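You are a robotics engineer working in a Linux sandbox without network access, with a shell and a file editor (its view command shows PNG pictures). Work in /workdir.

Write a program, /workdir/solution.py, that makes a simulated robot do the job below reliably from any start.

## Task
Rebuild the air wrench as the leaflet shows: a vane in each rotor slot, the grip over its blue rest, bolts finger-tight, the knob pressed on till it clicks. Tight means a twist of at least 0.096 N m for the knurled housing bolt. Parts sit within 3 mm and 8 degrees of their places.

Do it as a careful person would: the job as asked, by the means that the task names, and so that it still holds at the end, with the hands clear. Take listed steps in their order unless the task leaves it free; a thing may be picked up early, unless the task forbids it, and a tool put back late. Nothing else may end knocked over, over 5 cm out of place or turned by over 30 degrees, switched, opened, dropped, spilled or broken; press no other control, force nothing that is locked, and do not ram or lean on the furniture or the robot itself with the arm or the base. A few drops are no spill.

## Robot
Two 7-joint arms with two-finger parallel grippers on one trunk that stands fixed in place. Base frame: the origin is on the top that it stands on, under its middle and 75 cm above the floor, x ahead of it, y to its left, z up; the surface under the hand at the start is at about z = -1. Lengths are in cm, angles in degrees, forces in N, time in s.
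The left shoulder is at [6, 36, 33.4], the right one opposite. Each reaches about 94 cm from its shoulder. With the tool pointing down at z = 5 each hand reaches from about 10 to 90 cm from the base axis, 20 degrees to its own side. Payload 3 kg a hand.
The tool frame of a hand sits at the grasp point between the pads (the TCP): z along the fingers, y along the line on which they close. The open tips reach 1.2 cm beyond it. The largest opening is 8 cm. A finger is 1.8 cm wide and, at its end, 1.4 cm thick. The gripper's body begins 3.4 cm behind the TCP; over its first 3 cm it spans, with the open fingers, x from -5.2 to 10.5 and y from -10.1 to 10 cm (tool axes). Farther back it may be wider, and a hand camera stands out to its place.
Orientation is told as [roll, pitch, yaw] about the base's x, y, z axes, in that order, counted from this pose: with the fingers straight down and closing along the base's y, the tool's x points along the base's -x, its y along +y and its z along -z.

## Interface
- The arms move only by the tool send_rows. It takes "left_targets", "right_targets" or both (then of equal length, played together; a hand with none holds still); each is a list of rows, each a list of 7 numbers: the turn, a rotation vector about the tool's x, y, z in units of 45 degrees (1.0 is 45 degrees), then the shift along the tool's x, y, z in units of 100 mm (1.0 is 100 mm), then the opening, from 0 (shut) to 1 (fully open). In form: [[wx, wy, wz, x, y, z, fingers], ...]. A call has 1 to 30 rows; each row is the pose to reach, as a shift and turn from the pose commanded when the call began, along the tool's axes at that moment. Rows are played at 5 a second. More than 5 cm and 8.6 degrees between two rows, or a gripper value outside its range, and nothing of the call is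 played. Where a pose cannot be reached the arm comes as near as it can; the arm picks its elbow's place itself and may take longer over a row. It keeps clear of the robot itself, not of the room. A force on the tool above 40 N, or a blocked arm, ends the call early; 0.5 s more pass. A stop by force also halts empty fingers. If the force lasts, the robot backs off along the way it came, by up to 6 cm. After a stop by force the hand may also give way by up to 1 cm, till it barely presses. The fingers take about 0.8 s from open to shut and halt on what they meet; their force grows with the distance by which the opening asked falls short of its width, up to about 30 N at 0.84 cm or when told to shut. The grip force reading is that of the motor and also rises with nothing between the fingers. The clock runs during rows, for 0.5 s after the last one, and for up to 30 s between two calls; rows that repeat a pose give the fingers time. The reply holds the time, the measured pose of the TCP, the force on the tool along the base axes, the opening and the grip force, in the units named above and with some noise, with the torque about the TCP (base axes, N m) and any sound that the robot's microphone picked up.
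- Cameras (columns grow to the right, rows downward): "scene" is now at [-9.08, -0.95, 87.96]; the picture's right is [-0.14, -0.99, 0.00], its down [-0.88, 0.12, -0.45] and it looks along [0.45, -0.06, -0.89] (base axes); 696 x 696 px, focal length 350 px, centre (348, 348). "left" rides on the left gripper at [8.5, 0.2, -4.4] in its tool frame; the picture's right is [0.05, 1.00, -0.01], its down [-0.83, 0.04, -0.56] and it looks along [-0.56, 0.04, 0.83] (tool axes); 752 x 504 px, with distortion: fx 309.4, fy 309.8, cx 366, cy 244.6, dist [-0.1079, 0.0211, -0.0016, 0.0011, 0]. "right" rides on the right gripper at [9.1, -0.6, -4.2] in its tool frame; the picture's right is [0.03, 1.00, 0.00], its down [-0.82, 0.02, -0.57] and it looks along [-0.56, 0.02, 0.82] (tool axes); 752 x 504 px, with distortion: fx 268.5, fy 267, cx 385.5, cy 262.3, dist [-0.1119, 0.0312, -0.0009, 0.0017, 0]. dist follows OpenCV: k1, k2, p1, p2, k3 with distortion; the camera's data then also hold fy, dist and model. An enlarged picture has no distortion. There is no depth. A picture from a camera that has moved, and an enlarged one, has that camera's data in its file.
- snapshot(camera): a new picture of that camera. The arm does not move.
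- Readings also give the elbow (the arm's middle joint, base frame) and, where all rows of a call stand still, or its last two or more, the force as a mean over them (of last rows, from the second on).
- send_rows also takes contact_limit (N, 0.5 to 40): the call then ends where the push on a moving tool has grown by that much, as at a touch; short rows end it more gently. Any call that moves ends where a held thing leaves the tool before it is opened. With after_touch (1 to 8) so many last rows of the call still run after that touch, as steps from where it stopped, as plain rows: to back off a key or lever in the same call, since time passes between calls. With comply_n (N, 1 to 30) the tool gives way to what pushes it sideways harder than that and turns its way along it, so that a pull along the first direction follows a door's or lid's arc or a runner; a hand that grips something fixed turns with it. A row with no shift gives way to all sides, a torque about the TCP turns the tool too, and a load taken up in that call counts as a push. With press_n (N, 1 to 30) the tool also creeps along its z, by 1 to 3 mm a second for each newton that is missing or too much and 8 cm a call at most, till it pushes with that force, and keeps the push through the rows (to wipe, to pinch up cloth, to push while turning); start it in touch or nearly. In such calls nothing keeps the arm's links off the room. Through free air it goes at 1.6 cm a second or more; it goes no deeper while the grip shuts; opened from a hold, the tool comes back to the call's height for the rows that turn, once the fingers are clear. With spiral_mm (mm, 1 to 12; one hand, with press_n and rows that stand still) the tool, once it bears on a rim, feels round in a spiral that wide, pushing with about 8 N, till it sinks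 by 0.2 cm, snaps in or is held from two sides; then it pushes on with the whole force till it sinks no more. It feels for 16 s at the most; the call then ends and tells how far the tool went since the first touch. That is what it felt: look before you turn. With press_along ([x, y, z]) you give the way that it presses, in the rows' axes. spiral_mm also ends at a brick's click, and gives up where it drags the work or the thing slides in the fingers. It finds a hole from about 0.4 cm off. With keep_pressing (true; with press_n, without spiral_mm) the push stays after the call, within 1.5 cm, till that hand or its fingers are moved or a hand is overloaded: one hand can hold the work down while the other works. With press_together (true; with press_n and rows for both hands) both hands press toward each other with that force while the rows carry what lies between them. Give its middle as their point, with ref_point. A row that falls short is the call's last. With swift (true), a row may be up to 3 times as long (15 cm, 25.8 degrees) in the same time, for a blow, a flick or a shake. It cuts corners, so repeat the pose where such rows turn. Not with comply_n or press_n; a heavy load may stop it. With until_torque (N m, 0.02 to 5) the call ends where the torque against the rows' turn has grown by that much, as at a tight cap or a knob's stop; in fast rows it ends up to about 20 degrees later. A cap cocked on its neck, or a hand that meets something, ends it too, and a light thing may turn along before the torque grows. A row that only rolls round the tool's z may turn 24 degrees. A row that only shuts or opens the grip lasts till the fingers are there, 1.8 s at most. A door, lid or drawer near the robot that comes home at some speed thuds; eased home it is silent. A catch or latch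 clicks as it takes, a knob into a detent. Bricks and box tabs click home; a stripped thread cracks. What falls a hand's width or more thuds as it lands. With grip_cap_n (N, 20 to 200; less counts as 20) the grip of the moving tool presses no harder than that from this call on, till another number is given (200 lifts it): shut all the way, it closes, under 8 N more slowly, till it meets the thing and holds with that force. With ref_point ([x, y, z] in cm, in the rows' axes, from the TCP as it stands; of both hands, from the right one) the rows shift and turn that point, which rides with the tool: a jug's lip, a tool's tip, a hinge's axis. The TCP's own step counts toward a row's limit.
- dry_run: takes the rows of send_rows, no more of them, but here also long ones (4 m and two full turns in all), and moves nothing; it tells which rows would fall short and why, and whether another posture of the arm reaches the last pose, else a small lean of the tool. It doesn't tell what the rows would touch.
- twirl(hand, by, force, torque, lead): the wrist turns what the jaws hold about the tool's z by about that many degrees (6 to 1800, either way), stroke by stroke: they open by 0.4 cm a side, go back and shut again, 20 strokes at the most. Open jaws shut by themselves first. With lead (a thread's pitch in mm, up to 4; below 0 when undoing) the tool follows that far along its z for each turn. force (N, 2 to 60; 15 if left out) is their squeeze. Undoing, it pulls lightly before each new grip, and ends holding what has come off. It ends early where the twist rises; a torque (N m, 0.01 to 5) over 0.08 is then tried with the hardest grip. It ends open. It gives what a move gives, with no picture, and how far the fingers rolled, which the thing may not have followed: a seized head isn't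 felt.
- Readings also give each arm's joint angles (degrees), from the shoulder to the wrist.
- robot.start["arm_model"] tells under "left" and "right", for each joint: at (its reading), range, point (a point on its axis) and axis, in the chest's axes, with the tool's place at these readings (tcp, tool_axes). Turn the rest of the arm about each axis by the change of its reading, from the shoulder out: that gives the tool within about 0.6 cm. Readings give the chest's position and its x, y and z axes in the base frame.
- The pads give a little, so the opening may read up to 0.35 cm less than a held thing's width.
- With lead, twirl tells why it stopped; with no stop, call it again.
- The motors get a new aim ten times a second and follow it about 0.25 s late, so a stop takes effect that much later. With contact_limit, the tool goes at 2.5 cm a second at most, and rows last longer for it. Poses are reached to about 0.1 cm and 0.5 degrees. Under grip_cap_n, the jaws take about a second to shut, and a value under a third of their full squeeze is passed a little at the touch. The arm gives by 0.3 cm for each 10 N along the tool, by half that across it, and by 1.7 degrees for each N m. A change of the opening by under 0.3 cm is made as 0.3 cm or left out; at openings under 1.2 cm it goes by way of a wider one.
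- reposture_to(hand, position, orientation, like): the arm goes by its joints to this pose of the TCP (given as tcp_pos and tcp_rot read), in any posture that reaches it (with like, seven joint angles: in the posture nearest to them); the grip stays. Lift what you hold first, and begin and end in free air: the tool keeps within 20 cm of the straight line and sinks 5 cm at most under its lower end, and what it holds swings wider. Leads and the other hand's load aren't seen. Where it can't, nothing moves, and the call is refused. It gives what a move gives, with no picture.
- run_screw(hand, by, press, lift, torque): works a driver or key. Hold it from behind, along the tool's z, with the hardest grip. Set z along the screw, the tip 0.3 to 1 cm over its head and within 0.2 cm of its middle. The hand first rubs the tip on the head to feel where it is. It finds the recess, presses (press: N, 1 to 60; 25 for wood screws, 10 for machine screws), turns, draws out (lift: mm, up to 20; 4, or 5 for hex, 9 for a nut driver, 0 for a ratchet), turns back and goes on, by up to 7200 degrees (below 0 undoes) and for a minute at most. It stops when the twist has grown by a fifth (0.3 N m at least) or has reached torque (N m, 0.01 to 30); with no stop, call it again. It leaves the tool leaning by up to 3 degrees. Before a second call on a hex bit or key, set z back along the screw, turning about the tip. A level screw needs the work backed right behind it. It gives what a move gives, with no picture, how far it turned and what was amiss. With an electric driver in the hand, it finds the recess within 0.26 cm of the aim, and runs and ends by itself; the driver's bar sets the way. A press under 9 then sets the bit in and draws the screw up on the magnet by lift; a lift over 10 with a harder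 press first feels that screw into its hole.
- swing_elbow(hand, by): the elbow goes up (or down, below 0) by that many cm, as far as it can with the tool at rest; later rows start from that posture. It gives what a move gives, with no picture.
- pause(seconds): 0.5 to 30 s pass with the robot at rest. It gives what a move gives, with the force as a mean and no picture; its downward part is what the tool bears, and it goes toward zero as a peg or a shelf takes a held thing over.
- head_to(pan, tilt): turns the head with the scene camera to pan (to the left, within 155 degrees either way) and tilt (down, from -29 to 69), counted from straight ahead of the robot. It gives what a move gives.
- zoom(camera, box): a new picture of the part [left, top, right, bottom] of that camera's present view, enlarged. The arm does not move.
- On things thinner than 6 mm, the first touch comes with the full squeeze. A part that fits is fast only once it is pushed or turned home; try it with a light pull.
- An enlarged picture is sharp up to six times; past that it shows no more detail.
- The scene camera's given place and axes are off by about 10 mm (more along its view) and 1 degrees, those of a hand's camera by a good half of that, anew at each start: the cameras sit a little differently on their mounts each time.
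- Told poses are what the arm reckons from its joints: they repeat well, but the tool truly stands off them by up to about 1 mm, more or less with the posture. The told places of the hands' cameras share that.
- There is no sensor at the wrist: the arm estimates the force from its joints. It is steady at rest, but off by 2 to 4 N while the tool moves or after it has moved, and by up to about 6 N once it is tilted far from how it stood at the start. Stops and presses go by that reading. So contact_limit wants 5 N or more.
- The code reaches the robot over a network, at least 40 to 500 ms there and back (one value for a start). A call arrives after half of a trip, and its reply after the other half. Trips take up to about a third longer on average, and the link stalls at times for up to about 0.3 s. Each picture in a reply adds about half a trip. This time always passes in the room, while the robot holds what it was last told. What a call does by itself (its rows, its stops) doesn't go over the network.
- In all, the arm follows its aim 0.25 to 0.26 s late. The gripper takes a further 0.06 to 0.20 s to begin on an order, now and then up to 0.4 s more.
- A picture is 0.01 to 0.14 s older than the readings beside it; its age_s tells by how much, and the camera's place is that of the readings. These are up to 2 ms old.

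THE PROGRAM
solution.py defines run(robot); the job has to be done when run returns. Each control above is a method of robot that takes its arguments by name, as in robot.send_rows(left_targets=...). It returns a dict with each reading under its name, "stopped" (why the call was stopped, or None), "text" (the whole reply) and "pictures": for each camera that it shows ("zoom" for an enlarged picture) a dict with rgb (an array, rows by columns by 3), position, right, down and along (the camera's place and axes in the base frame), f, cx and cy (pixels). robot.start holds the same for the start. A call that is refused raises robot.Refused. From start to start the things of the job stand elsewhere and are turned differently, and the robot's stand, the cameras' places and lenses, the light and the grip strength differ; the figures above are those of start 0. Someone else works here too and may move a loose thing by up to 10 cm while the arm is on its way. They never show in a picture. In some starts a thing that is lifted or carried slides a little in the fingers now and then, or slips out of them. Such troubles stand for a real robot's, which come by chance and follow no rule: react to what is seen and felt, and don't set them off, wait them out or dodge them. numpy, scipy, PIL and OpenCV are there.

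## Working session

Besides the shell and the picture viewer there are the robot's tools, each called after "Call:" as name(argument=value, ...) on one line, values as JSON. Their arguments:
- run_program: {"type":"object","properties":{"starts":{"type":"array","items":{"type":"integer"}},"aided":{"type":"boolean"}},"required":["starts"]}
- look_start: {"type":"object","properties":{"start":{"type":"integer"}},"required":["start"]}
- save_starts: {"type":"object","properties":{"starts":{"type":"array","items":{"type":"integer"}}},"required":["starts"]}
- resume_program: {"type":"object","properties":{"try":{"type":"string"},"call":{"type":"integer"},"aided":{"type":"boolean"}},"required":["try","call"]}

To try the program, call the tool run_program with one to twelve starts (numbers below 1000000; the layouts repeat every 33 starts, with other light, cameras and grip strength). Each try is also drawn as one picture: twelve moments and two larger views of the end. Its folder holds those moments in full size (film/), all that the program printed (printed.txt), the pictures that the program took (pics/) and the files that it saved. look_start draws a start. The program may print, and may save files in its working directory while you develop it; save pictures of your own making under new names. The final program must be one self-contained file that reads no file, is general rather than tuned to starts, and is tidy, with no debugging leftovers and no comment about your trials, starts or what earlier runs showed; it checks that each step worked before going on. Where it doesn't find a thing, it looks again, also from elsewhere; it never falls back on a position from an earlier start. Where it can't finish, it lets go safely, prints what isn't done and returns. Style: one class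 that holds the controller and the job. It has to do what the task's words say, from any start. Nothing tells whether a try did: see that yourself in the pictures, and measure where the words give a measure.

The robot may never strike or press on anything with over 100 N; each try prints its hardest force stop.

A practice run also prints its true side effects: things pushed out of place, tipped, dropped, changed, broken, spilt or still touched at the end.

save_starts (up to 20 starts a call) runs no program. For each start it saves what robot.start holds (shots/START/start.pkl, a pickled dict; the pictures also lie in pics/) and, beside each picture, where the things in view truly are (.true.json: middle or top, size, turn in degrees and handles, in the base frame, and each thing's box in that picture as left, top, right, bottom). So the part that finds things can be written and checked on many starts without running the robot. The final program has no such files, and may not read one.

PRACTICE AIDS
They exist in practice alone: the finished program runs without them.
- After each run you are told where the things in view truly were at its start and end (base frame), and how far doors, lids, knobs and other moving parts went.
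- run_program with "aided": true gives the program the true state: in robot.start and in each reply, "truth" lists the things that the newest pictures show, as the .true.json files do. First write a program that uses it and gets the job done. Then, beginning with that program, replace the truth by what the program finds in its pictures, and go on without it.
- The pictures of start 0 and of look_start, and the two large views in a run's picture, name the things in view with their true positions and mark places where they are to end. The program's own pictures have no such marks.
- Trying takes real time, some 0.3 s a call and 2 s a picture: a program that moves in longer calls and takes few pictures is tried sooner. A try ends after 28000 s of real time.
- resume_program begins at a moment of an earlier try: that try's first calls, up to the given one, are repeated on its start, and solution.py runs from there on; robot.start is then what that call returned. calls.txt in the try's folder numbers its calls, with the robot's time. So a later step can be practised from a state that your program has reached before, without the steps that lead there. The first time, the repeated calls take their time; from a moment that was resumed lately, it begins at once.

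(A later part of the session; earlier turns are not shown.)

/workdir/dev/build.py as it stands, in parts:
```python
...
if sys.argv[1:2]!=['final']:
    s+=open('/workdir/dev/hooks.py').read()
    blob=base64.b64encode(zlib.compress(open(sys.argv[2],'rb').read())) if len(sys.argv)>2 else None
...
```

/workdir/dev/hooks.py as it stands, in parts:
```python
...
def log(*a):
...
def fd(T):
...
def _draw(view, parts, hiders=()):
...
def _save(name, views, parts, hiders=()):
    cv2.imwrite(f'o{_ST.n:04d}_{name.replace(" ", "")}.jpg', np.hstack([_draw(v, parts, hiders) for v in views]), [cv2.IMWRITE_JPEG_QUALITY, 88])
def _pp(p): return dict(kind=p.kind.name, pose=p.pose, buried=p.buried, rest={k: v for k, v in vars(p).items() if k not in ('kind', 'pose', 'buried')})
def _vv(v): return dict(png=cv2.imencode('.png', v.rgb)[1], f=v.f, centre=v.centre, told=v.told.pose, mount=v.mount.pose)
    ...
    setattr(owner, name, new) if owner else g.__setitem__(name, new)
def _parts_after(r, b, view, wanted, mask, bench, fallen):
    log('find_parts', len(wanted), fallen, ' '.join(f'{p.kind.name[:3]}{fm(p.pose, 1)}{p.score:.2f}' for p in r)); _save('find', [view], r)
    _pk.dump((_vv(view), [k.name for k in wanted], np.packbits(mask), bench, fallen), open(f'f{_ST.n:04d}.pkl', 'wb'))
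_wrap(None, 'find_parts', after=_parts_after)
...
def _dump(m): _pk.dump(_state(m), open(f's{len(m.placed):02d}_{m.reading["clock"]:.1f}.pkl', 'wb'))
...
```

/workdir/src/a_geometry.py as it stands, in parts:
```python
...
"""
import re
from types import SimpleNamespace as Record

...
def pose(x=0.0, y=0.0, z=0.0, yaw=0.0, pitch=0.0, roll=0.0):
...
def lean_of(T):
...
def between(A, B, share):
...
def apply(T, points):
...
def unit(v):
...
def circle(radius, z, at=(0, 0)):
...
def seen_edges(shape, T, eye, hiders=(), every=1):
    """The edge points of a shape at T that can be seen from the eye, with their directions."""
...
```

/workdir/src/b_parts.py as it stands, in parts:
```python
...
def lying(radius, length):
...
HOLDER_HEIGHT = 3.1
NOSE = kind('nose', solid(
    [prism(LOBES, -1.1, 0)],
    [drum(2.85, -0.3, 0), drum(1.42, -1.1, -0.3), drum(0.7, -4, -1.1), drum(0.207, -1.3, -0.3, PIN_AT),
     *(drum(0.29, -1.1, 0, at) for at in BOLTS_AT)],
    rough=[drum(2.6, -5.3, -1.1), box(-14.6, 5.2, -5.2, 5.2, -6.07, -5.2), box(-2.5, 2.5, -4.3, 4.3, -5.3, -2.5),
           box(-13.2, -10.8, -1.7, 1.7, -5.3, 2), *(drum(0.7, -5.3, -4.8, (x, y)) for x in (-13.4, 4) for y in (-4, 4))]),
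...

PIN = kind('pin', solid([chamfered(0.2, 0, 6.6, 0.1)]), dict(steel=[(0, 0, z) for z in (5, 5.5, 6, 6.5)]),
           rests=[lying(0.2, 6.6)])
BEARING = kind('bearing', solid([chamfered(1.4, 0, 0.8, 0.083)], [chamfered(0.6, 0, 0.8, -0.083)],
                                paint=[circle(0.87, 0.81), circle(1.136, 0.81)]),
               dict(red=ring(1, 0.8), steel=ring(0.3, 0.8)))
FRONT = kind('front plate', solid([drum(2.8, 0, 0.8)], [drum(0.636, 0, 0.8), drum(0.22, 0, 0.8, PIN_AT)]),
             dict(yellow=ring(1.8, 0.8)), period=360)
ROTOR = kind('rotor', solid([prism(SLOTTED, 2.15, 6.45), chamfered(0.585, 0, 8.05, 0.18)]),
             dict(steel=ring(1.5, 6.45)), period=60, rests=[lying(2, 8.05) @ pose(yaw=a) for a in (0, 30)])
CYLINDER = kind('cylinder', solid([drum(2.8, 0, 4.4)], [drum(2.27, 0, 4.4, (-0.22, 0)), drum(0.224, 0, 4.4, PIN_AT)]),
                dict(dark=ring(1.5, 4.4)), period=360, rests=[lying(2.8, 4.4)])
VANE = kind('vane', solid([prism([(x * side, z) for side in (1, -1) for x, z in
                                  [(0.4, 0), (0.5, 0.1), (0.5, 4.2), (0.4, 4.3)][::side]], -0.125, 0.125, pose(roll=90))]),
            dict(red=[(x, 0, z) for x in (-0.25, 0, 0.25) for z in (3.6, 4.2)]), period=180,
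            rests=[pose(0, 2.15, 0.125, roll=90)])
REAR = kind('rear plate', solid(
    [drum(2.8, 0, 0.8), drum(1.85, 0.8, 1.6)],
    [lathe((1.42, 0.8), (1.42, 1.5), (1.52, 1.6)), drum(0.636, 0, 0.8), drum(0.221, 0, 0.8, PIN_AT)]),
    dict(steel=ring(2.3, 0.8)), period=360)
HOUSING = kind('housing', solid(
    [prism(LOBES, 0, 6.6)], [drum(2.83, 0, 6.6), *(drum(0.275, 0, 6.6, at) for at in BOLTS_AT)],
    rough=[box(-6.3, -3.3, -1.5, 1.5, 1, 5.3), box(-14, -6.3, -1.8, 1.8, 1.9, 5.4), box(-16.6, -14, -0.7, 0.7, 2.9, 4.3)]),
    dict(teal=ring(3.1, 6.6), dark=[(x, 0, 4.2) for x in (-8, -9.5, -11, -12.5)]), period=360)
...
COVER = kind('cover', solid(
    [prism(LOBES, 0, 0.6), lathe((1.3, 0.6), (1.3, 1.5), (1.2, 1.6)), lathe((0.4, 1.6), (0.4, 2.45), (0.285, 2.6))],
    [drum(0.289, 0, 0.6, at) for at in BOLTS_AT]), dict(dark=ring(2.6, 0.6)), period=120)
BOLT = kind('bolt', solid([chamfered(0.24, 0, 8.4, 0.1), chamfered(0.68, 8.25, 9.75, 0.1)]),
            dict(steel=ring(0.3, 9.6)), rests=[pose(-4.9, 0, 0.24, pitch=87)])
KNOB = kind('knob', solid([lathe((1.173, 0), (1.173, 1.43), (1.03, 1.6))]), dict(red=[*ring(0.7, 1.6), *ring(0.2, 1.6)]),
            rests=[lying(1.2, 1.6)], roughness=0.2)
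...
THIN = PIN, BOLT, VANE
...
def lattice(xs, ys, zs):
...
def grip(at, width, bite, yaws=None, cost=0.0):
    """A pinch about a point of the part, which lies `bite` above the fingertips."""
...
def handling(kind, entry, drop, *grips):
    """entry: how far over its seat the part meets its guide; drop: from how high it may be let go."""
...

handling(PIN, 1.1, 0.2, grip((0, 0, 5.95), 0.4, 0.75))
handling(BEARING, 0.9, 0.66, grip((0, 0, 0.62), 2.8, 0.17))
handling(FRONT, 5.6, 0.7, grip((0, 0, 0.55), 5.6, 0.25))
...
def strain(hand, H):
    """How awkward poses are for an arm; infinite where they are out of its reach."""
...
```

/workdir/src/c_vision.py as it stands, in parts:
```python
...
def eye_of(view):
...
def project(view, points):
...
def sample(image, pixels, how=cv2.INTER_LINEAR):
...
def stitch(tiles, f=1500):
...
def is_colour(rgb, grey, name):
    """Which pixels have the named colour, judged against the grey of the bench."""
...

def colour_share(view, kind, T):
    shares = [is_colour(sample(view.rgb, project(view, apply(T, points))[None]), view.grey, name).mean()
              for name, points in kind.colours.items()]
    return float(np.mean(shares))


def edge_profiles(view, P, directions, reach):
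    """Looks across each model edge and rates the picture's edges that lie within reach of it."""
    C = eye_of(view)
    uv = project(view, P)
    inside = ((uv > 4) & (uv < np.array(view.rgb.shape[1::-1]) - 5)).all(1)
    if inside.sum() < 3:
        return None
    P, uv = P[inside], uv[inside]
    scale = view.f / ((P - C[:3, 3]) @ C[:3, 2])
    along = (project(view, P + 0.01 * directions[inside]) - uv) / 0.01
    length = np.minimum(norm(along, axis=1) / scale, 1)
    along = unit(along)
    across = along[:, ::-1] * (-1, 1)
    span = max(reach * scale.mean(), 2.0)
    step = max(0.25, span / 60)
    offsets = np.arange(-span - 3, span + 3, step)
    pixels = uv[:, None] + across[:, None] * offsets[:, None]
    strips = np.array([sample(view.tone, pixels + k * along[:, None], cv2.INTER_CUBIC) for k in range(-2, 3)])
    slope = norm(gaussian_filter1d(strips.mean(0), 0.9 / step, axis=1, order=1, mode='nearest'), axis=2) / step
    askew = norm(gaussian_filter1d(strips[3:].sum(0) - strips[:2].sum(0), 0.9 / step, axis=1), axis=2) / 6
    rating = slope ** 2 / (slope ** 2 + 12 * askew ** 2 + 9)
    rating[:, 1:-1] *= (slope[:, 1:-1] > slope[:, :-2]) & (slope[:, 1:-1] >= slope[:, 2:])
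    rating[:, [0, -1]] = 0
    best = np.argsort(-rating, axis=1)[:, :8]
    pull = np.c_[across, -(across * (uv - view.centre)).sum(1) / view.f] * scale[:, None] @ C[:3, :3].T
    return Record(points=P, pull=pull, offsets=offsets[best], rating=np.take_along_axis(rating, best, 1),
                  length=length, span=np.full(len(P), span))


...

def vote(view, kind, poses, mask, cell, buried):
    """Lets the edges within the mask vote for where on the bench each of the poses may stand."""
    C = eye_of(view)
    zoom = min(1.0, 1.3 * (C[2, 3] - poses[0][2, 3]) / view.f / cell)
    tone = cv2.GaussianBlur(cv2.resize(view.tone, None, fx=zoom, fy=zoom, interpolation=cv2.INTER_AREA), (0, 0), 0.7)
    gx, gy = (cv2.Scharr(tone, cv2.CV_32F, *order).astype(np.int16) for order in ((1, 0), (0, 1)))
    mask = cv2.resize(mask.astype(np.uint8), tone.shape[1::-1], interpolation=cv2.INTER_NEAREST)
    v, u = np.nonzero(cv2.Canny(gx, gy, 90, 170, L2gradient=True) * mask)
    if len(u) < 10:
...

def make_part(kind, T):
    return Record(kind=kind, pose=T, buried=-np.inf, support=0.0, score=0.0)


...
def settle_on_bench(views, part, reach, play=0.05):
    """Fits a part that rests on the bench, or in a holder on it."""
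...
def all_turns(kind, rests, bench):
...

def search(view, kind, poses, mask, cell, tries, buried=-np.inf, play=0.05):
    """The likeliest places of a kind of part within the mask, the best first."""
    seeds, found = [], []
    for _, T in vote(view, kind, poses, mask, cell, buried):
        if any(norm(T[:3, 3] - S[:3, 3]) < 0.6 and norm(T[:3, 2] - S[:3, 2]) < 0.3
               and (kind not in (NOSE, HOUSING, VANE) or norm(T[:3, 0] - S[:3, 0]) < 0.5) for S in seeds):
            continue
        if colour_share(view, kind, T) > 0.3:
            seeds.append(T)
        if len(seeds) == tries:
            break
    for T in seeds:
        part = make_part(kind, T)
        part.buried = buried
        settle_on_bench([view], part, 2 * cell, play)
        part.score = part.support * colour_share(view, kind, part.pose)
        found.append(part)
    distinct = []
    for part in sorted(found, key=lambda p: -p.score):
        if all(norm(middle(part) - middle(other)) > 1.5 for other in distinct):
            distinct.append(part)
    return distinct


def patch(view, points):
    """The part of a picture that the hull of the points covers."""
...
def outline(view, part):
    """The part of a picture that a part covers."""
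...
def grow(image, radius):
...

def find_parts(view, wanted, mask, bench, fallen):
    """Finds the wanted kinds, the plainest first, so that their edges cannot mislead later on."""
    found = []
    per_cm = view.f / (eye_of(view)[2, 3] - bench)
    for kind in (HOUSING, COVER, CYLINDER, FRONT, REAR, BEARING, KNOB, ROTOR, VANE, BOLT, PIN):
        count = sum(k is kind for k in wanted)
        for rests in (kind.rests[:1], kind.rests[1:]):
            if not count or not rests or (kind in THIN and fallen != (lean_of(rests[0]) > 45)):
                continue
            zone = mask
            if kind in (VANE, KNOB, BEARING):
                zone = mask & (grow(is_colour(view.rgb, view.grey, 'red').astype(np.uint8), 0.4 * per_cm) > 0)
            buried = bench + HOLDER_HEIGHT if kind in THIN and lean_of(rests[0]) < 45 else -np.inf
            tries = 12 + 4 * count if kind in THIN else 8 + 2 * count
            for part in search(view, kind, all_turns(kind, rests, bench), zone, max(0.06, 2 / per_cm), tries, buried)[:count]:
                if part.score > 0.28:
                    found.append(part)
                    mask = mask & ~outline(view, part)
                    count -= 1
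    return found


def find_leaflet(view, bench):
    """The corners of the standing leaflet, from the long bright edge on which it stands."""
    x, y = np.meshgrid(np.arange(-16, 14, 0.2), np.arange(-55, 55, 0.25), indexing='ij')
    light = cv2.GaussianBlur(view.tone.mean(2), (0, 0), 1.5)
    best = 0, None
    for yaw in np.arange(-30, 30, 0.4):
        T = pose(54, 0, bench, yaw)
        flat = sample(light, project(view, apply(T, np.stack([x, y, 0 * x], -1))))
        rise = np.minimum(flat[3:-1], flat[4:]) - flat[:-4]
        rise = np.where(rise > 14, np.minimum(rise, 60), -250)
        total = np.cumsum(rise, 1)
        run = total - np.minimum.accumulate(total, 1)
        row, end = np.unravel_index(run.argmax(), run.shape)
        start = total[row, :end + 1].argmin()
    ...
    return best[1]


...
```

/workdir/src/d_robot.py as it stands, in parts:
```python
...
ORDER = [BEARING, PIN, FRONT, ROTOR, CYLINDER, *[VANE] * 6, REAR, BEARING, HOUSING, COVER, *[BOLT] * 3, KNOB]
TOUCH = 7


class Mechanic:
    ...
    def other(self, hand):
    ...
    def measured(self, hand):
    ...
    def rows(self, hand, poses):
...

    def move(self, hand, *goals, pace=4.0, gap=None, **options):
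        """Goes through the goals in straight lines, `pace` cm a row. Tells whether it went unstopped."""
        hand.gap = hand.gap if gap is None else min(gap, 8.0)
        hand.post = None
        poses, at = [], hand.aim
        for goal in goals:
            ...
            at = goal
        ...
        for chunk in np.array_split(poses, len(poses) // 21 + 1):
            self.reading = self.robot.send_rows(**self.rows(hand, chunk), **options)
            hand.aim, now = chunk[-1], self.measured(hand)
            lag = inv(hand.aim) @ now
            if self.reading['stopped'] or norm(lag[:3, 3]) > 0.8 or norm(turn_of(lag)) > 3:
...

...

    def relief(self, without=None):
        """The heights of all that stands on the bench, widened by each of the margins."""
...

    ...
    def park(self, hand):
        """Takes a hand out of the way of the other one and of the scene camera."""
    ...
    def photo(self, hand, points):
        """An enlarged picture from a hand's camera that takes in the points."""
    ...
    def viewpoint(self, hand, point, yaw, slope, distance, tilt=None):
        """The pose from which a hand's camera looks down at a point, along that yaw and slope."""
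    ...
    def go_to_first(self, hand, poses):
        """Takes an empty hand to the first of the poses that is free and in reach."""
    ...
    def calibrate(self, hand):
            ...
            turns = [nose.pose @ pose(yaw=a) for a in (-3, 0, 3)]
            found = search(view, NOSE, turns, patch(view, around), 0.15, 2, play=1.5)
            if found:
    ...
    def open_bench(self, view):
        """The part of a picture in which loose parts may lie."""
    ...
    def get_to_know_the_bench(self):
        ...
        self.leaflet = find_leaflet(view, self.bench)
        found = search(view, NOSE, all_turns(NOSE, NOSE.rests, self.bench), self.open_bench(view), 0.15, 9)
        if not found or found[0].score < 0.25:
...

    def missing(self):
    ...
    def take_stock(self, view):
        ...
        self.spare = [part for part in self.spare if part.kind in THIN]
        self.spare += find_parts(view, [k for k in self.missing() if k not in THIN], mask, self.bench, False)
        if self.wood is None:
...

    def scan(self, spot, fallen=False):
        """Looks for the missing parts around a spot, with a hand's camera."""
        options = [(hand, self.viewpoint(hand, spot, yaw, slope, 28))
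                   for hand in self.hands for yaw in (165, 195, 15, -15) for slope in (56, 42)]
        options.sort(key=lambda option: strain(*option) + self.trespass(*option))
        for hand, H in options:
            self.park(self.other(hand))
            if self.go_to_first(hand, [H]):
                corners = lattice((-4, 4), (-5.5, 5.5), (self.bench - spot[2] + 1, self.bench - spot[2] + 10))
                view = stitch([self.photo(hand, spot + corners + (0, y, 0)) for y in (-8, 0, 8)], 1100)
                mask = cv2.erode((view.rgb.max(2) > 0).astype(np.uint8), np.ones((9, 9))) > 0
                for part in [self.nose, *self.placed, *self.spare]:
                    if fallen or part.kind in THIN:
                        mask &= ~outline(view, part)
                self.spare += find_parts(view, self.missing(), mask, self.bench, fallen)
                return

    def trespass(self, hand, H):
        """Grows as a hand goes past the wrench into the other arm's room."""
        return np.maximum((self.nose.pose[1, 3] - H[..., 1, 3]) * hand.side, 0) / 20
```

View /workdir/runs/012_start4/o0060_find.jpg

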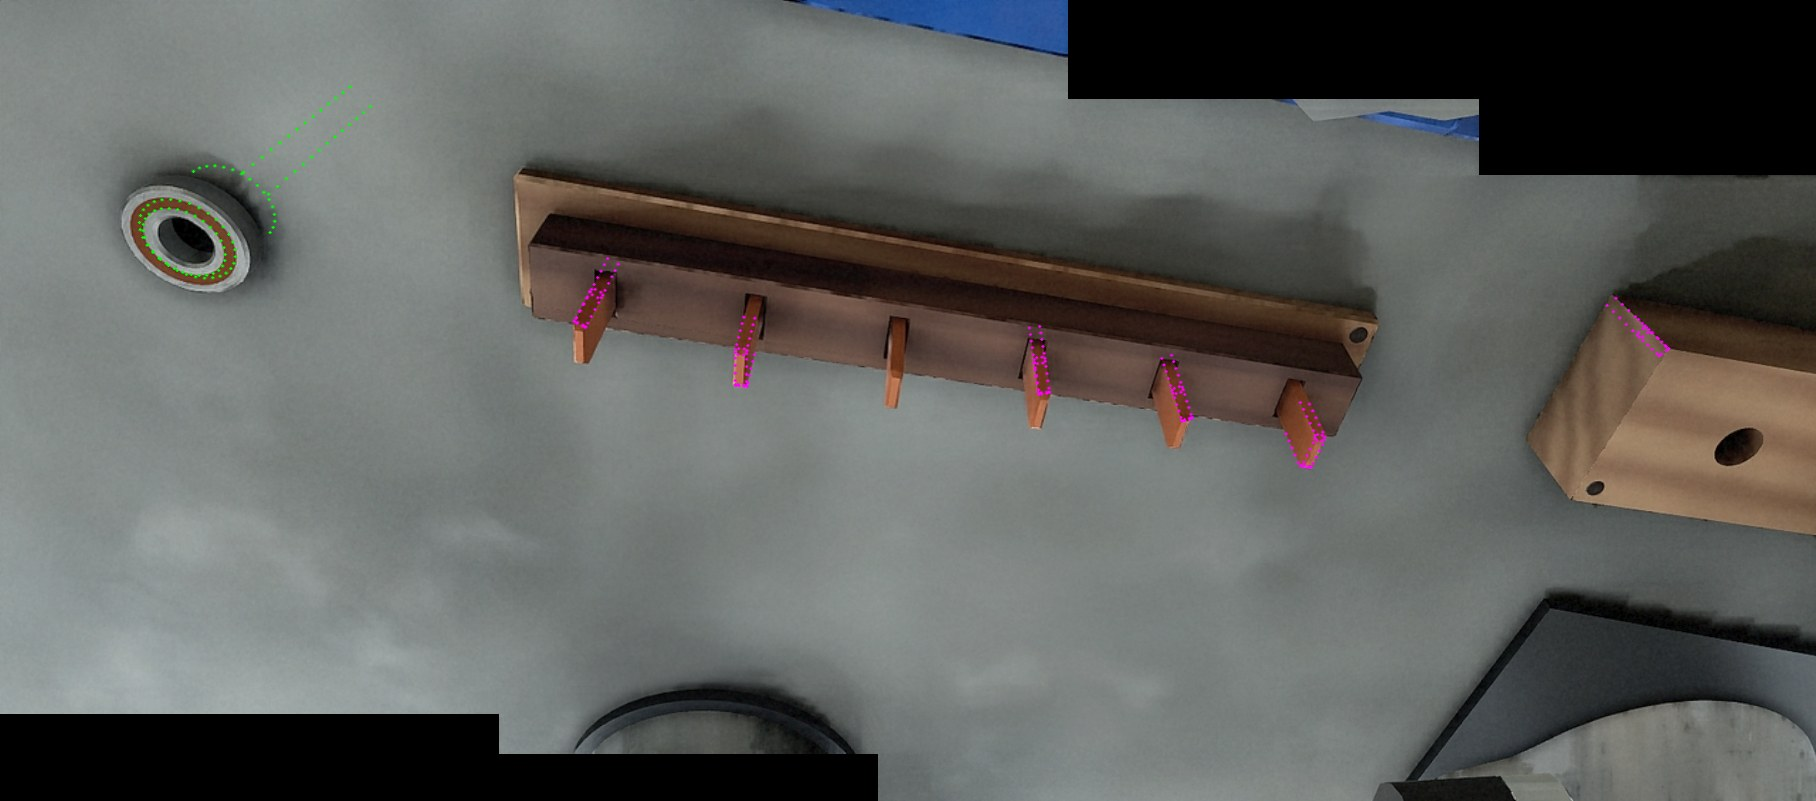

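View /workdir/runs/012_start4/o0054_find.jpg

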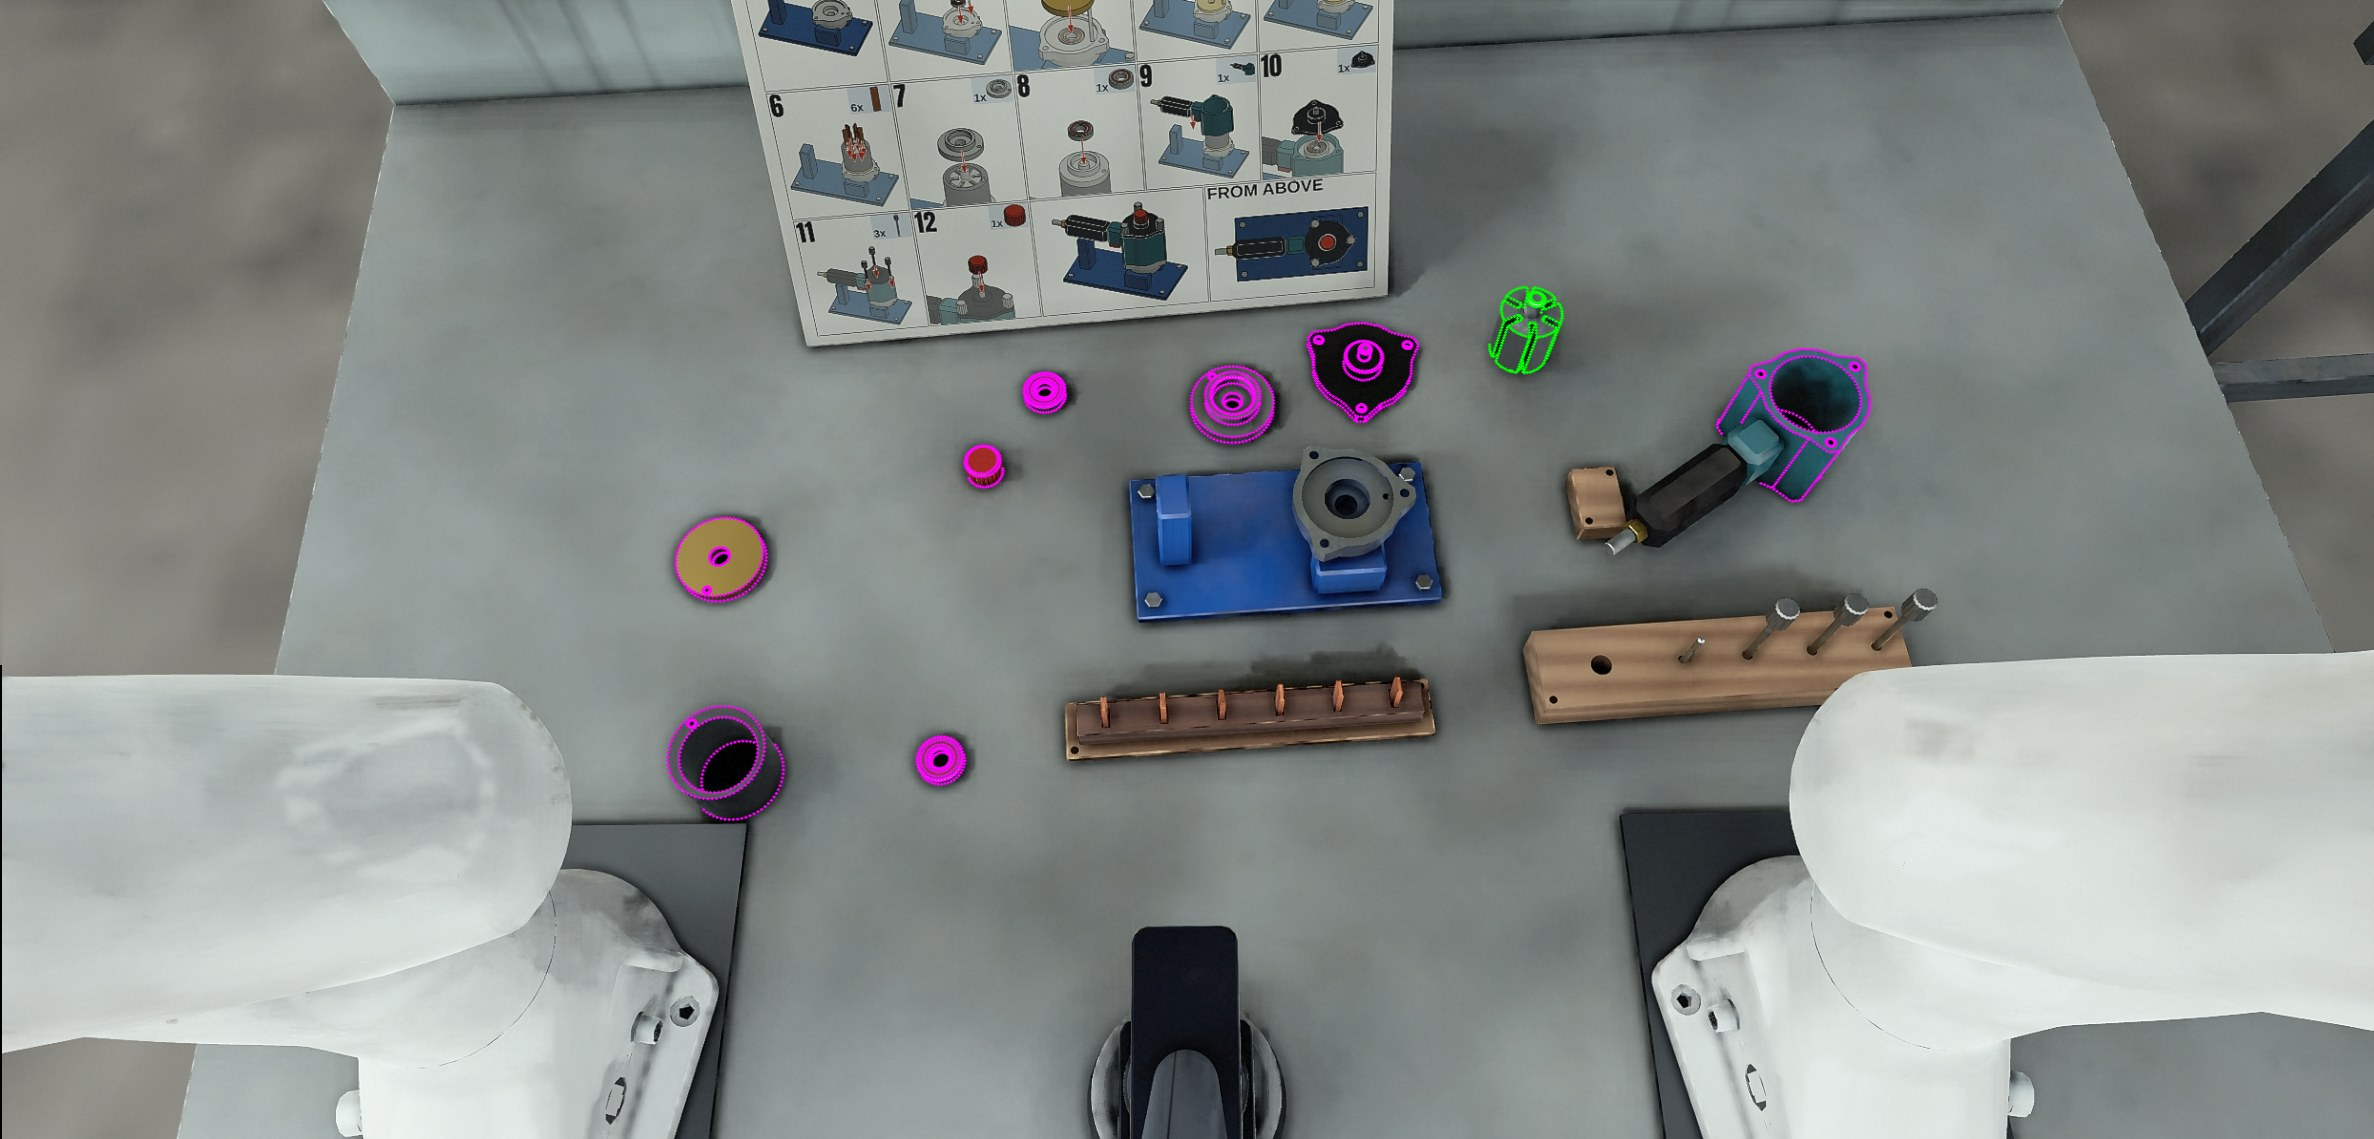

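```bash
cd /workdir
python3 - <<'EOF'
import re
p='/workdir/src/c_vision.py'; s=open(p).read()
a=s.index('def vote('); b=s.index('def make_part(')
s=s[:a]+'''def edge_rays(view, mask, z, cell):
    """The rays to the edges within a mask, and the planes through the eye in which those edges lie."""
    C = eye_of(view)
    zoom = min(1.0, 1.3 * (C[2, 3] - z) / view.f / cell)
    tone = cv2.GaussianBlur(cv2.resize(view.tone, None, fx=zoom, fy=zoom, interpolation=cv2.INTER_AREA), (0, 0), 0.7)
    gx, gy = (cv2.Scharr(tone, cv2.CV_32F, *order).astype(np.int16) for order in ((1, 0), (0, 1)))
    mask = cv2.resize(mask.astype(np.uint8), tone.shape[1::-1], interpolation=cv2.INTER_NEAREST)
    v, u = np.nonzero(cv2.Canny(gx, gy, 90, 170, L2gradient=True) * mask)
    channel = np.hypot(gx[v, u], gy[v, u]).argmax(1)
    across = unit(np.c_[gx[v, u, channel], gy[v, u, channel]].astype(float))
    xy = ((np.c_[u, v] + 0.5) / zoom - 0.5 - view.centre) / view.f
    planes = (unit(np.c_[across, -(across * xy).sum(1)]) @ C[:3, :3].T).astype(np.float32)
    rays = np.c_[xy, np.ones(len(xy))] @ C[:3, :3].T
    return Record(eye=C[:3, 3], planes=planes, slopes=rays[:, :2] / np.minimum(rays[:, 2:], -0.2))


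def vote(views, masks, kind, poses, cell, buried):
    """Lets the edges within the masks vote for where on the bench each of the poses may stand."""
    z = poses[0][2, 3]
    sights = [edge_rays(view, mask, z, cell) for view, mask in zip(views, masks)]
    ground = np.vstack([s.eye[:2] + s.slopes * (z - s.eye[2]) for s in sights])
    if len(ground) < 10:
        return []
    corner = ground.min(0) - 15
    size = ((ground.max(0) + 15 - corner) / cell).astype(int)
    found = []
    for T in poses:
        T, tally = pose(*-T[:2, 3]) @ T, 0
        for s in sights:
            eye = s.eye - (*np.median(ground, 0), 0)
            P, directions = seen_edges(kind.shape, T, eye, every=1 + len(kind.shape.edges) // 300)
            P, directions = P[P[:, 2] > buried], directions[P[:, 2] > buried]
            slant = norm(np.cross(directions, unit(eye - P)), axis=1)
            i, j = np.nonzero(abs(s.planes @ (directions / slant[:, None]).T.astype(np.float32)) < 0.16)
            cells = ((s.eye[:2] + s.slopes[i] * (P[j, 2:] - s.eye[2]) - P[j, :2] - corner) / cell).astype(int)
            on_grid = ((cells >= 0) & (cells < size)).all(1)
            tally = tally + np.bincount(np.ravel_multi_index(cells[on_grid].T, size), slant[j[on_grid]] / slant.sum(), size.prod())
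        tally = cv2.GaussianBlur(tally.reshape(size).astype(np.float32), (5, 5), 0.8)
        for _ in range(3 + 60 // len(poses)):
            _, score, _, (b, a) = cv2.minMaxLoc(tally)
            found.append((score, pose(*(corner + cell * np.array([a + 0.5, b + 0.5]))) @ T))
            cv2.circle(tally, (b, a), int(0.8 / cell), 0, -1)
    return sorted(found, key=lambda f: -f[0])


'''+s[b:]
s=s.replace('def search(view, kind, poses, mask, cell, tries,','def search(views, masks, kind, poses, cell, tries,')
s=s.replace('within the mask, the best first','within the masks, the best first')
s=s.replace('vote(view, kind, poses, mask, cell, buried)','vote(views, masks, kind, poses, cell, buried)')
s=s.replace('colour_share(view, kind, T) > 0.3','colour_share(views, kind, T) > 0.3').replace('settle_on_bench([view], part, 2 * cell, play)','settle_on_bench(views, part, 2 * cell, play)').replace('colour_share(view, kind, part.pose)','colour_share(views, kind, part.pose)')
a=s.index('def colour_share('); b=s.index('def edge_profiles(')
s=s[:a]+'''def colour_share(views, kind, T):
    shares = [is_colour(sample(view.rgb, project(view, apply(T, points))[None]), view.grey, name).mean()
              for view in views for name, points in kind.colours.items()]
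    return float(np.mean(shares or 1))


'''+s[b:]
a=s.index('def find_parts('); b=s.index('def find_leaflet(')
s=s[:a]+'''def find_parts(views, masks, wanted, bench, fallen):
    """Finds the wanted kinds, the plainest first, so that their edges cannot mislead later on."""
    found = []
    per_cm = views[0].f / (eye_of(views[0])[2, 3] - bench)
    reds = [grow(is_colour(view.rgb, view.grey, 'red').astype(np.uint8), 0.4 * per_cm) > 0 for view in views]
    for kind in (HOUSING, COVER, CYLINDER, FRONT, REAR, BEARING, KNOB, ROTOR, VANE, BOLT, PIN):
        count = sum(k is kind for k in wanted)
        for rests in (kind.rests[:1], kind.rests[1:]):
            if not count or not rests or (kind in THIN and not fallen and lean_of(rests[0]) > 45):
                continue
            zones = [mask & red for mask, red in zip(masks, reds)] if kind in (VANE, KNOB, BEARING) else masks
            buried = bench + HOLDER_HEIGHT if kind in THIN and lean_of(rests[0]) < 45 else -np.inf
            poses, tries = all_turns(kind, rests, bench), 8 + 3 * count
            for part in search(views, zones, kind, poses, max(0.08, 2 / per_cm), tries, buried)[:count]:
                if part.score > 0.28:
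                    found.append(part)
                    masks = [mask & ~outline(view, part) for view, mask in zip(views, masks)]
                    count -= 1
    return found


'''+s[b:]
open(p,'w').write(s)

p='/workdir/src/a_geometry.py'; s=open(p).read(); s=s.replace('import re\n',''); open(p,'w').write(s)
p='/workdir/src/b_parts.py'; s=open(p).read()
s=s.replace("""dict(steel=[(0, 0, z) for z in (5, 5.5, 6, 6.5)]),
           rests=[lying(0.2, 6.6)])""","""{}, rests=[lying(0.2, 6.6)])""")
s=s.replace("handling(PIN, 1.1, 0.2, grip((0, 0, 5.95), 0.4, 0.75))","handling(PIN, 1.0, 0.2, grip((0, 0, 4.6), 0.4, 1.0), grip((0, 0, 5.95), 0.4, 0.75, cost=1))")
s=s.replace("handling(BEARING, 0.9, 0.66,","handling(BEARING, 0.8, 0.66,")
open(p,'w').write(s)

p='/workdir/src/d_robot.py'; s=open(p).read()
s=s.replace("TOUCH = 7\n","TOUCH = 7\nGIVE, OUTWARD_GIVE = 0.04, 0.011\n")
s=s.replace('''    def move(self, hand, *goals''','''    def send(self, hand, poses, **options):
        self.reading = self.robot.send_rows(**self.rows(hand, poses), **options)
        hand.aim = self.measured(hand) if self.reading['stopped'] else poses[-1]
        hand.post = None

    def move(self, hand, *goals''')
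s=s.replace('''        hand.post = None
        poses, at''','''        poses, at''')
s=s.replace('''            self.reading = self.robot.send_rows(**self.rows(hand, chunk), **options)
            hand.aim, now = chunk[-1], self.measured(hand)
''','''            self.send(hand, chunk, **options)
            now = self.measured(hand)
''')
s=s.replace('''    def relief(self, without''','''    def push(self, hand, goal, force, step=0.2):
        """Feels its way down to the goal with that force at most, and tells how far above it that ends.

        The arm is springy, so its lag tells the force. Under load it also gives outward, which the aim makes up for.
        """
        start, inward = hand.aim, unit(hand.shoulder[:2] - goal[:2, 3])
        depth, sunk, gone = start[2, 3] - goal[2, 3], 0.0, 0.0
        while gone < depth - 0.06 and sunk - gone < force * GIVE:
            load = max(sunk - gone - 0.04, 0) / GIVE
            sunk += np.clip(min(depth - gone, (force - load) * GIVE + 0.2), 0.1, step)
            aim = pose(*inward * load * OUTWARD_GIVE) @ between(start, goal, min(gone + step, depth) / depth)
            aim[2, 3] = start[2, 3] - sunk
            self.send(hand, [aim, aim])
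            gone = start[2, 3] - self.measured(hand)[2, 3]
            if self.reading['stopped']:
                return depth - gone
        if sunk - gone > 0.12:
            self.send(hand, [between(start, goal, gone / depth)] * 2)
        return depth - gone

    def relief(self, without''')
s=s.replace("found = search(view, NOSE, turns, patch(view, around), 0.15, 2, play=1.5)","found = search([view], [patch(view, around)], NOSE, turns, 0.15, 2, play=1.5)")
s=s.replace("search(view, NOSE, all_turns(NOSE, NOSE.rests, self.bench), self.open_bench(view), 0.15, 9)","search([view], [self.open_bench(view)], NOSE, all_turns(NOSE, NOSE.rests, self.bench), 0.15, 9)")
s=s.replace("find_parts(view, [k for k in self.missing() if k not in THIN], mask, self.bench, False)","find_parts([view], [mask], [k for k in self.missing() if k not in THIN], self.bench, False)")
a=s.index('    def scan('); b=s.index('    def trespass(')
s=s[:a]+'''    def scan(self, spot, fallen=False):
        """Looks for the missing parts around a spot from two sides, with a hand's camera."""
        def posts(hand, yaws):
            poses = [self.viewpoint(hand, spot, yaw, slope, 28) for yaw in yaws for slope in (56, 42)]
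            return sorted(poses, key=lambda H: strain(hand, H))

        sides = (45, 225, 70, 250), (135, 315, 160, 340)
        hand = min(self.hands, key=lambda h: sum(strain(h, H) + self.trespass(h, H) for H in (posts(h, s)[0] for s in sides)))
        self.park(self.other(hand))
        room = spot + lattice((-4, 4), (-5.5, 5.5), (self.bench - spot[2], self.bench - spot[2] + 10))
        views = [stitch([self.photo(hand, room + (0, y, 0)) for y in (-8, 0, 8)], 900)
                 for yaws in sides if self.go_to_first(hand, posts(hand, yaws))]
        masks = [cv2.erode((view.rgb.max(2) > 0).astype(np.uint8), np.ones((9, 9))) > 0 for view in views]
        for view, mask in zip(views, masks):
            for part in [self.nose, *self.placed, *self.spare]:
                if fallen or part.kind in THIN:
                    mask &= ~outline(view, part)
        if views:
            self.spare += find_parts(views, masks, self.missing(), self.bench, fallen)

'''+s[b:]
open(p,'w').write(s)
p='/workdir/dev/hooks.py'; s=open(p).read()
s=s.replace("def _parts_after(r, b, view, wanted, mask, bench, fallen):","def _parts_after(r, b, views, masks, wanted, bench, fallen):").replace("_save('find', [view], r)","_save('find', views, r)").replace("(_vv(view), [k.name for k in wanted], np.packbits(mask), bench, fallen)","([_vv(v) for v in views], [np.packbits(m) for m in masks], [k.name for k in wanted], bench, fallen)")
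s=s.replace("""np.hstack([_draw(v, parts, hiders) for v in views]),""","""np.hstack([cv2.copyMakeBorder(_draw(v, parts, hiders), 0, max(len(w.rgb) for w in views) - len(v.rgb), 0, 0, 0) for v in views]),""")
open(p,'w').write(s)
EOF
cat > dev/x2.py <<'EOF'
def _test(m):
    m.get_to_know_the_bench()
    log('scene mount',fd(m.head.mount.pose),'missing',[k.name for k in m.missing()])
    _dump(m)
EOF
cd dev; python3 build.py x2.py
```

```text
1397 lines
```

Call:
run_program(starts=[0,4,7,5])

```text
start 0: the program ran to its end; ended at 139 s after 75 calls; force stops 0; side effects: none; picture: runs/014_start0/film.png
truly, at the start (base frame, cm): motor bearing middle [46.7, -7.4, -0.6], turned 27.0 degrees; brass front plate middle [11.9, 19.6, -0.6], turned 41.0 degrees; slotted rotor middle [16.6, -8.5, 3.1], turned -165.0 degrees; dark motor cylinder middle [33.9, 19.8, 1.2], turned 50.0 degrees; silver rear plate middle [44.1, -22.0, -0.2], turned -133.0 degrees; motor bearing middle [12.1, 3.9, -0.6], turned -154.0 degrees; teal wrench housing middle [46.3, -42.9, 1.8], turned 119.0 degrees; black back cover middle [29.1, 29.2, 0.3], turned -3.0 degrees; knurled housing bolt middle [25.1, -32.1, 3.9], turned -91.0 degrees; knurled housing bolt middle [25.1, -36.1, 3.9], turned -91.0 degrees; knurled housing bolt middle [25.0, -40.1, 3.9], turned -91.0 degrees; red power knob middle [46.8, 14.2, -0.2], turned 126.0 degrees; leaflet middle [64.3, -6.3, 11.9], turned -84.0 degrees
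truly, at the end (base frame, cm): motor bearing middle [46.7, -7.4, -0.6], turned 27.0 degrees; dowel pin middle [22.1, -27.4, 2.3], turned -106.0 degrees; brass front plate middle [11.9, 19.6, -0.6], turned 41.0 degrees; slotted rotor middle [16.6, -8.5, 3.1], turned -165.0 degrees; dark motor cylinder middle [33.9, 19.8, 1.2], turned 50.0 degrees; rotor vane middle [24.5, -3.2, 1.8], turned -1.0 degrees; rotor vane middle [24.4, -6.7, 1.8], turned -1.0 degrees; rotor vane middle [24.3, -10.2, 1.8], turned -1.0 degrees; silver rear plate middle [44.1, -22.0, -0.2], turned -133.0 degrees; motor bearing middle [12.1, 3.9, -0.6], turned -154.0 degrees; teal wrench housing middle [46.3, -42.9, 1.8], turned 119.0 degrees; black back cover middle [29.1, 29.2, 0.3], turned -3.0 degrees; knurled housing bolt middle [25.1, -32.1, 3.9], turned -91.0 degrees; knurled housing bolt middle [25.1, -36.1, 3.9], turned -91.0 degrees; red power knob middle [46.8, 14.2, -0.2], turned 126.0 degrees; leaflet middle [64.3, -6.3, 11.9], turned -84.0 degrees

start 4: the program ran to its end; ended at 113 s after 75 calls; force stops 0; side effects: none; picture: runs/014_start4/film.png
truly, at the start (base frame, cm): motor bearing middle [19.6, 14.8, 0.0], turned 13.0 degrees; brass front plate middle [33.3, 29.9, 0.0], turned 168.0 degrees; slotted rotor middle [47.7, -23.1, 3.6], turned 26.0 degrees; dark motor cylinder middle [19.0, 27.3, 1.8], turned 43.0 degrees; silver rear plate middle [44.6, -3.5, 0.4], turned 34.0 degrees; motor bearing middle [45.7, 9.3, 0.0], turned 80.0 degrees; teal wrench housing middle [37.7, -35.3, 2.9], turned -55.0 degrees; black back cover middle [47.2, -12.6, 0.9], turned 175.0 degrees; knurled housing bolt middle [25.0, -34.5, 4.5], turned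 -87.0 degrees; knurled housing bolt middle [25.3, -38.5, 4.5], turned -87.0 degrees; knurled housing bolt middle [25.5, -42.5, 4.5], turned -87.0 degrees; red power knob middle [39.8, 13.1, 0.4], turned 165.0 degrees; leaflet middle [60.8, 6.5, 12.5], turned -85.0 degrees
truly, at the end (base frame, cm): motor bearing middle [19.6, 14.8, 0.0], turned 13.0 degrees; dowel pin middle [24.6, -30.5, 2.9], turned -87.0 degrees; brass front plate middle [33.3, 29.9, 0.0], turned 168.0 degrees; slotted rotor middle [47.7, -23.1, 3.6], turned 26.0 degrees; dark motor cylinder middle [19.0, 27.3, 1.8], turned 43.0 degrees; rotor vane middle [21.9, -2.3, 2.3], turned 3.0 degrees; rotor vane middle [22.2, -5.8, 2.3], turned 3.0 degrees; rotor vane middle [22.4, -9.3, 2.3], turned 3.0 degrees; rotor vane middle [22.6, -12.8, 2.3], turned 3.0 degrees; silver rear plate middle [44.6, -3.5, 0.4], turned 34.0 degrees; motor bearing middle [45.7, 9.3, 0.0], turned 80.0 degrees; teal wrench housing middle [37.7, -35.3, 2.9], turned -55.0 degrees; black back cover middle [47.2, -12.6, 0.9], turned 175.0 degrees; knurled housing bolt middle [25.0, -34.5, 4.5], turned -87.0 degrees; knurled housing bolt middle [25.3, -38.5, 4.5], turned -87.0 degrees; red power knob middle [39.8, 13.1, 0.4], turned 165.0 degrees

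start 7: the program ran to its end; ended at 112 s after 75 calls; force stops 0; side effects: none; picture: runs/014_start7/film.png
truly, at the start (base frame, cm): motor bearing middle [45.0, 12.1, -0.2], turned -85.0 degrees; brass front plate middle [36.5, 18.1, -0.2], turned 70.0 degrees; slotted rotor middle [29.8, -13.5, 1.4], turned 6.0 degrees; dark motor cylinder middle [32.4, 8.1, 1.6], turned -28.0 degrees; rotor vane middle [26.4, -11.7, 2.2], turned 6.0 degrees; silver rear plate middle [26.3, 16.4, 0.2], turned 22.0 degrees; motor bearing middle [13.7, 24.8, -0.2], turned 126.0 degrees; teal wrench housing middle [39.9, -41.3, 2.2], turned -100.0 degrees; black back cover middle [55.8, -30.4, 0.7], turned 68.0 degrees; knurled housing bolt middle [29.6, -33.4, 4.3], turned -84.0 degrees; knurled housing bolt middle [30.1, -37.2, 4.3], turned -84.0 degrees; knurled housing bolt middle [30.6, -41.0, 4.3], turned -84.0 degrees; red power knob middle [28.5, -3.1, 0.2], turned -135.0 degrees; leaflet middle [66.7, -0.2, 13.0], turned -86.0 degrees
truly, at the end (base frame, cm): motor bearing middle [45.0, 12.1, -0.2], turned -85.0 degrees; dowel pin middle [29.2, -29.3, 2.7], turned -84.0 degrees; brass front plate middle [36.5, 18.1, -0.2], turned 70.0 degrees; slotted rotor middle [29.8, -13.5, 1.4], turned 6.0 degrees; dark motor cylinder middle [32.4, 8.1, 1.6], turned -28.0 degrees; rotor vane middle [26.4, -11.7, 2.2], turned 6.0 degrees; silver rear plate middle [26.3, 16.4, 0.2], turned 22.0 degrees; motor bearing middle [13.7, 24.8, -0.2], turned 126.0 degrees; teal wrench housing middle [39.9, -41.3, 2.2], turned -100.0 degrees; black back cover middle [55.8, -30.4, 0.7], turned 68.0 degrees; knurled housing bolt middle [29.6, -33.4, 4.3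], turned -84.0 degrees; knurled housing bolt middle [30.1, -37.2, 4.3], turned -84.0 degrees; knurled housing bolt middle [30.6, -41.0, 4.3], turned -84.0 degrees; red power knob middle [28.5, -3.1, 0.2], turned -135.0 degrees

start 5: the program ran to its end; ended at 142 s after 79 calls; force stops 0; side effects: none; picture: runs/014_start5/film.png
truly, at the start (base frame, cm): motor bearing middle [13.5, 6.0, -0.5], turned -5.0 degrees; brass front plate middle [30.4, -10.1, -0.5], turned 8.0 degrees; slotted rotor middle [43.2, 16.7, 3.2], turned 178.0 degrees; dark motor cylinder middle [32.3, 32.5, 1.3], turned -61.0 degrees; silver rear plate middle [45.7, -8.9, -0.1], turned 35.0 degrees; motor bearing middle [4.2, 17.9, -0.5], turned -68.0 degrees; teal wrench housing middle [31.6, -31.9, 1.9], turned -70.0 degrees; black back cover middle [28.9, 48.0, 0.4], turned -30.0 degrees; knurled housing bolt middle [22.1, -23.4, 4.0], turned -88.0 degrees; knurled housing bolt middle [22.2, -27.4, 4.0], turned -88.0 degrees; knurled housing bolt middle [22.4, -31.4, 4.0], turned -88.0 degrees; red power knob middle [42.2, 6.3, -0.1], turned 107.0 degrees; leaflet middle [60.8, 14.0, 12.5], turned -87.0 degrees
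truly, at the end (base frame, cm): motor bearing middle [13.5, 6.0, -0.5], turned -5.0 degrees; dowel pin middle [21.8, -19.4, 2.4], turned -88.0 degrees; brass front plate middle [30.4, -10.1, -0.5], turned 8.0 degrees; slotted rotor middle [43.2, 16.7, 3.2], turned 178.0 degrees; dark motor cylinder middle [32.3, 32.5, 1.3], turned -61.0 degrees; rotor vane middle [19.9, 5.3, 1.9], turned 2.0 degrees; rotor vane middle [20.0, 1.8, 1.9], turned 2.0 degrees; rotor vane middle [20.2, -1.7, 1.9], turned 2.0 degrees; silver rear plate middle [45.7, -8.9, -0.1], turned 35.0 degrees; motor bearing middle [4.2, 17.9, -0.5], turned -68.0 degrees; teal wrench housing middle [31.6, -31.9, 1.9], turned -70.0 degrees; black back cover middle [28.9, 48.0, 0.4], turned -30.0 degrees; knurled housing bolt middle [22.1, -23.4, 4.0], turned -88.0 degrees; knurled housing bolt middle [22.2, -27.4, 4.0], turned -88.0 degrees; knurled housing bolt middle [22.4, -31.4, 4.0], turned -88.0 degrees; red power knob middle [42.2, 6.3, -0.1], turned 107.0 degrees
```

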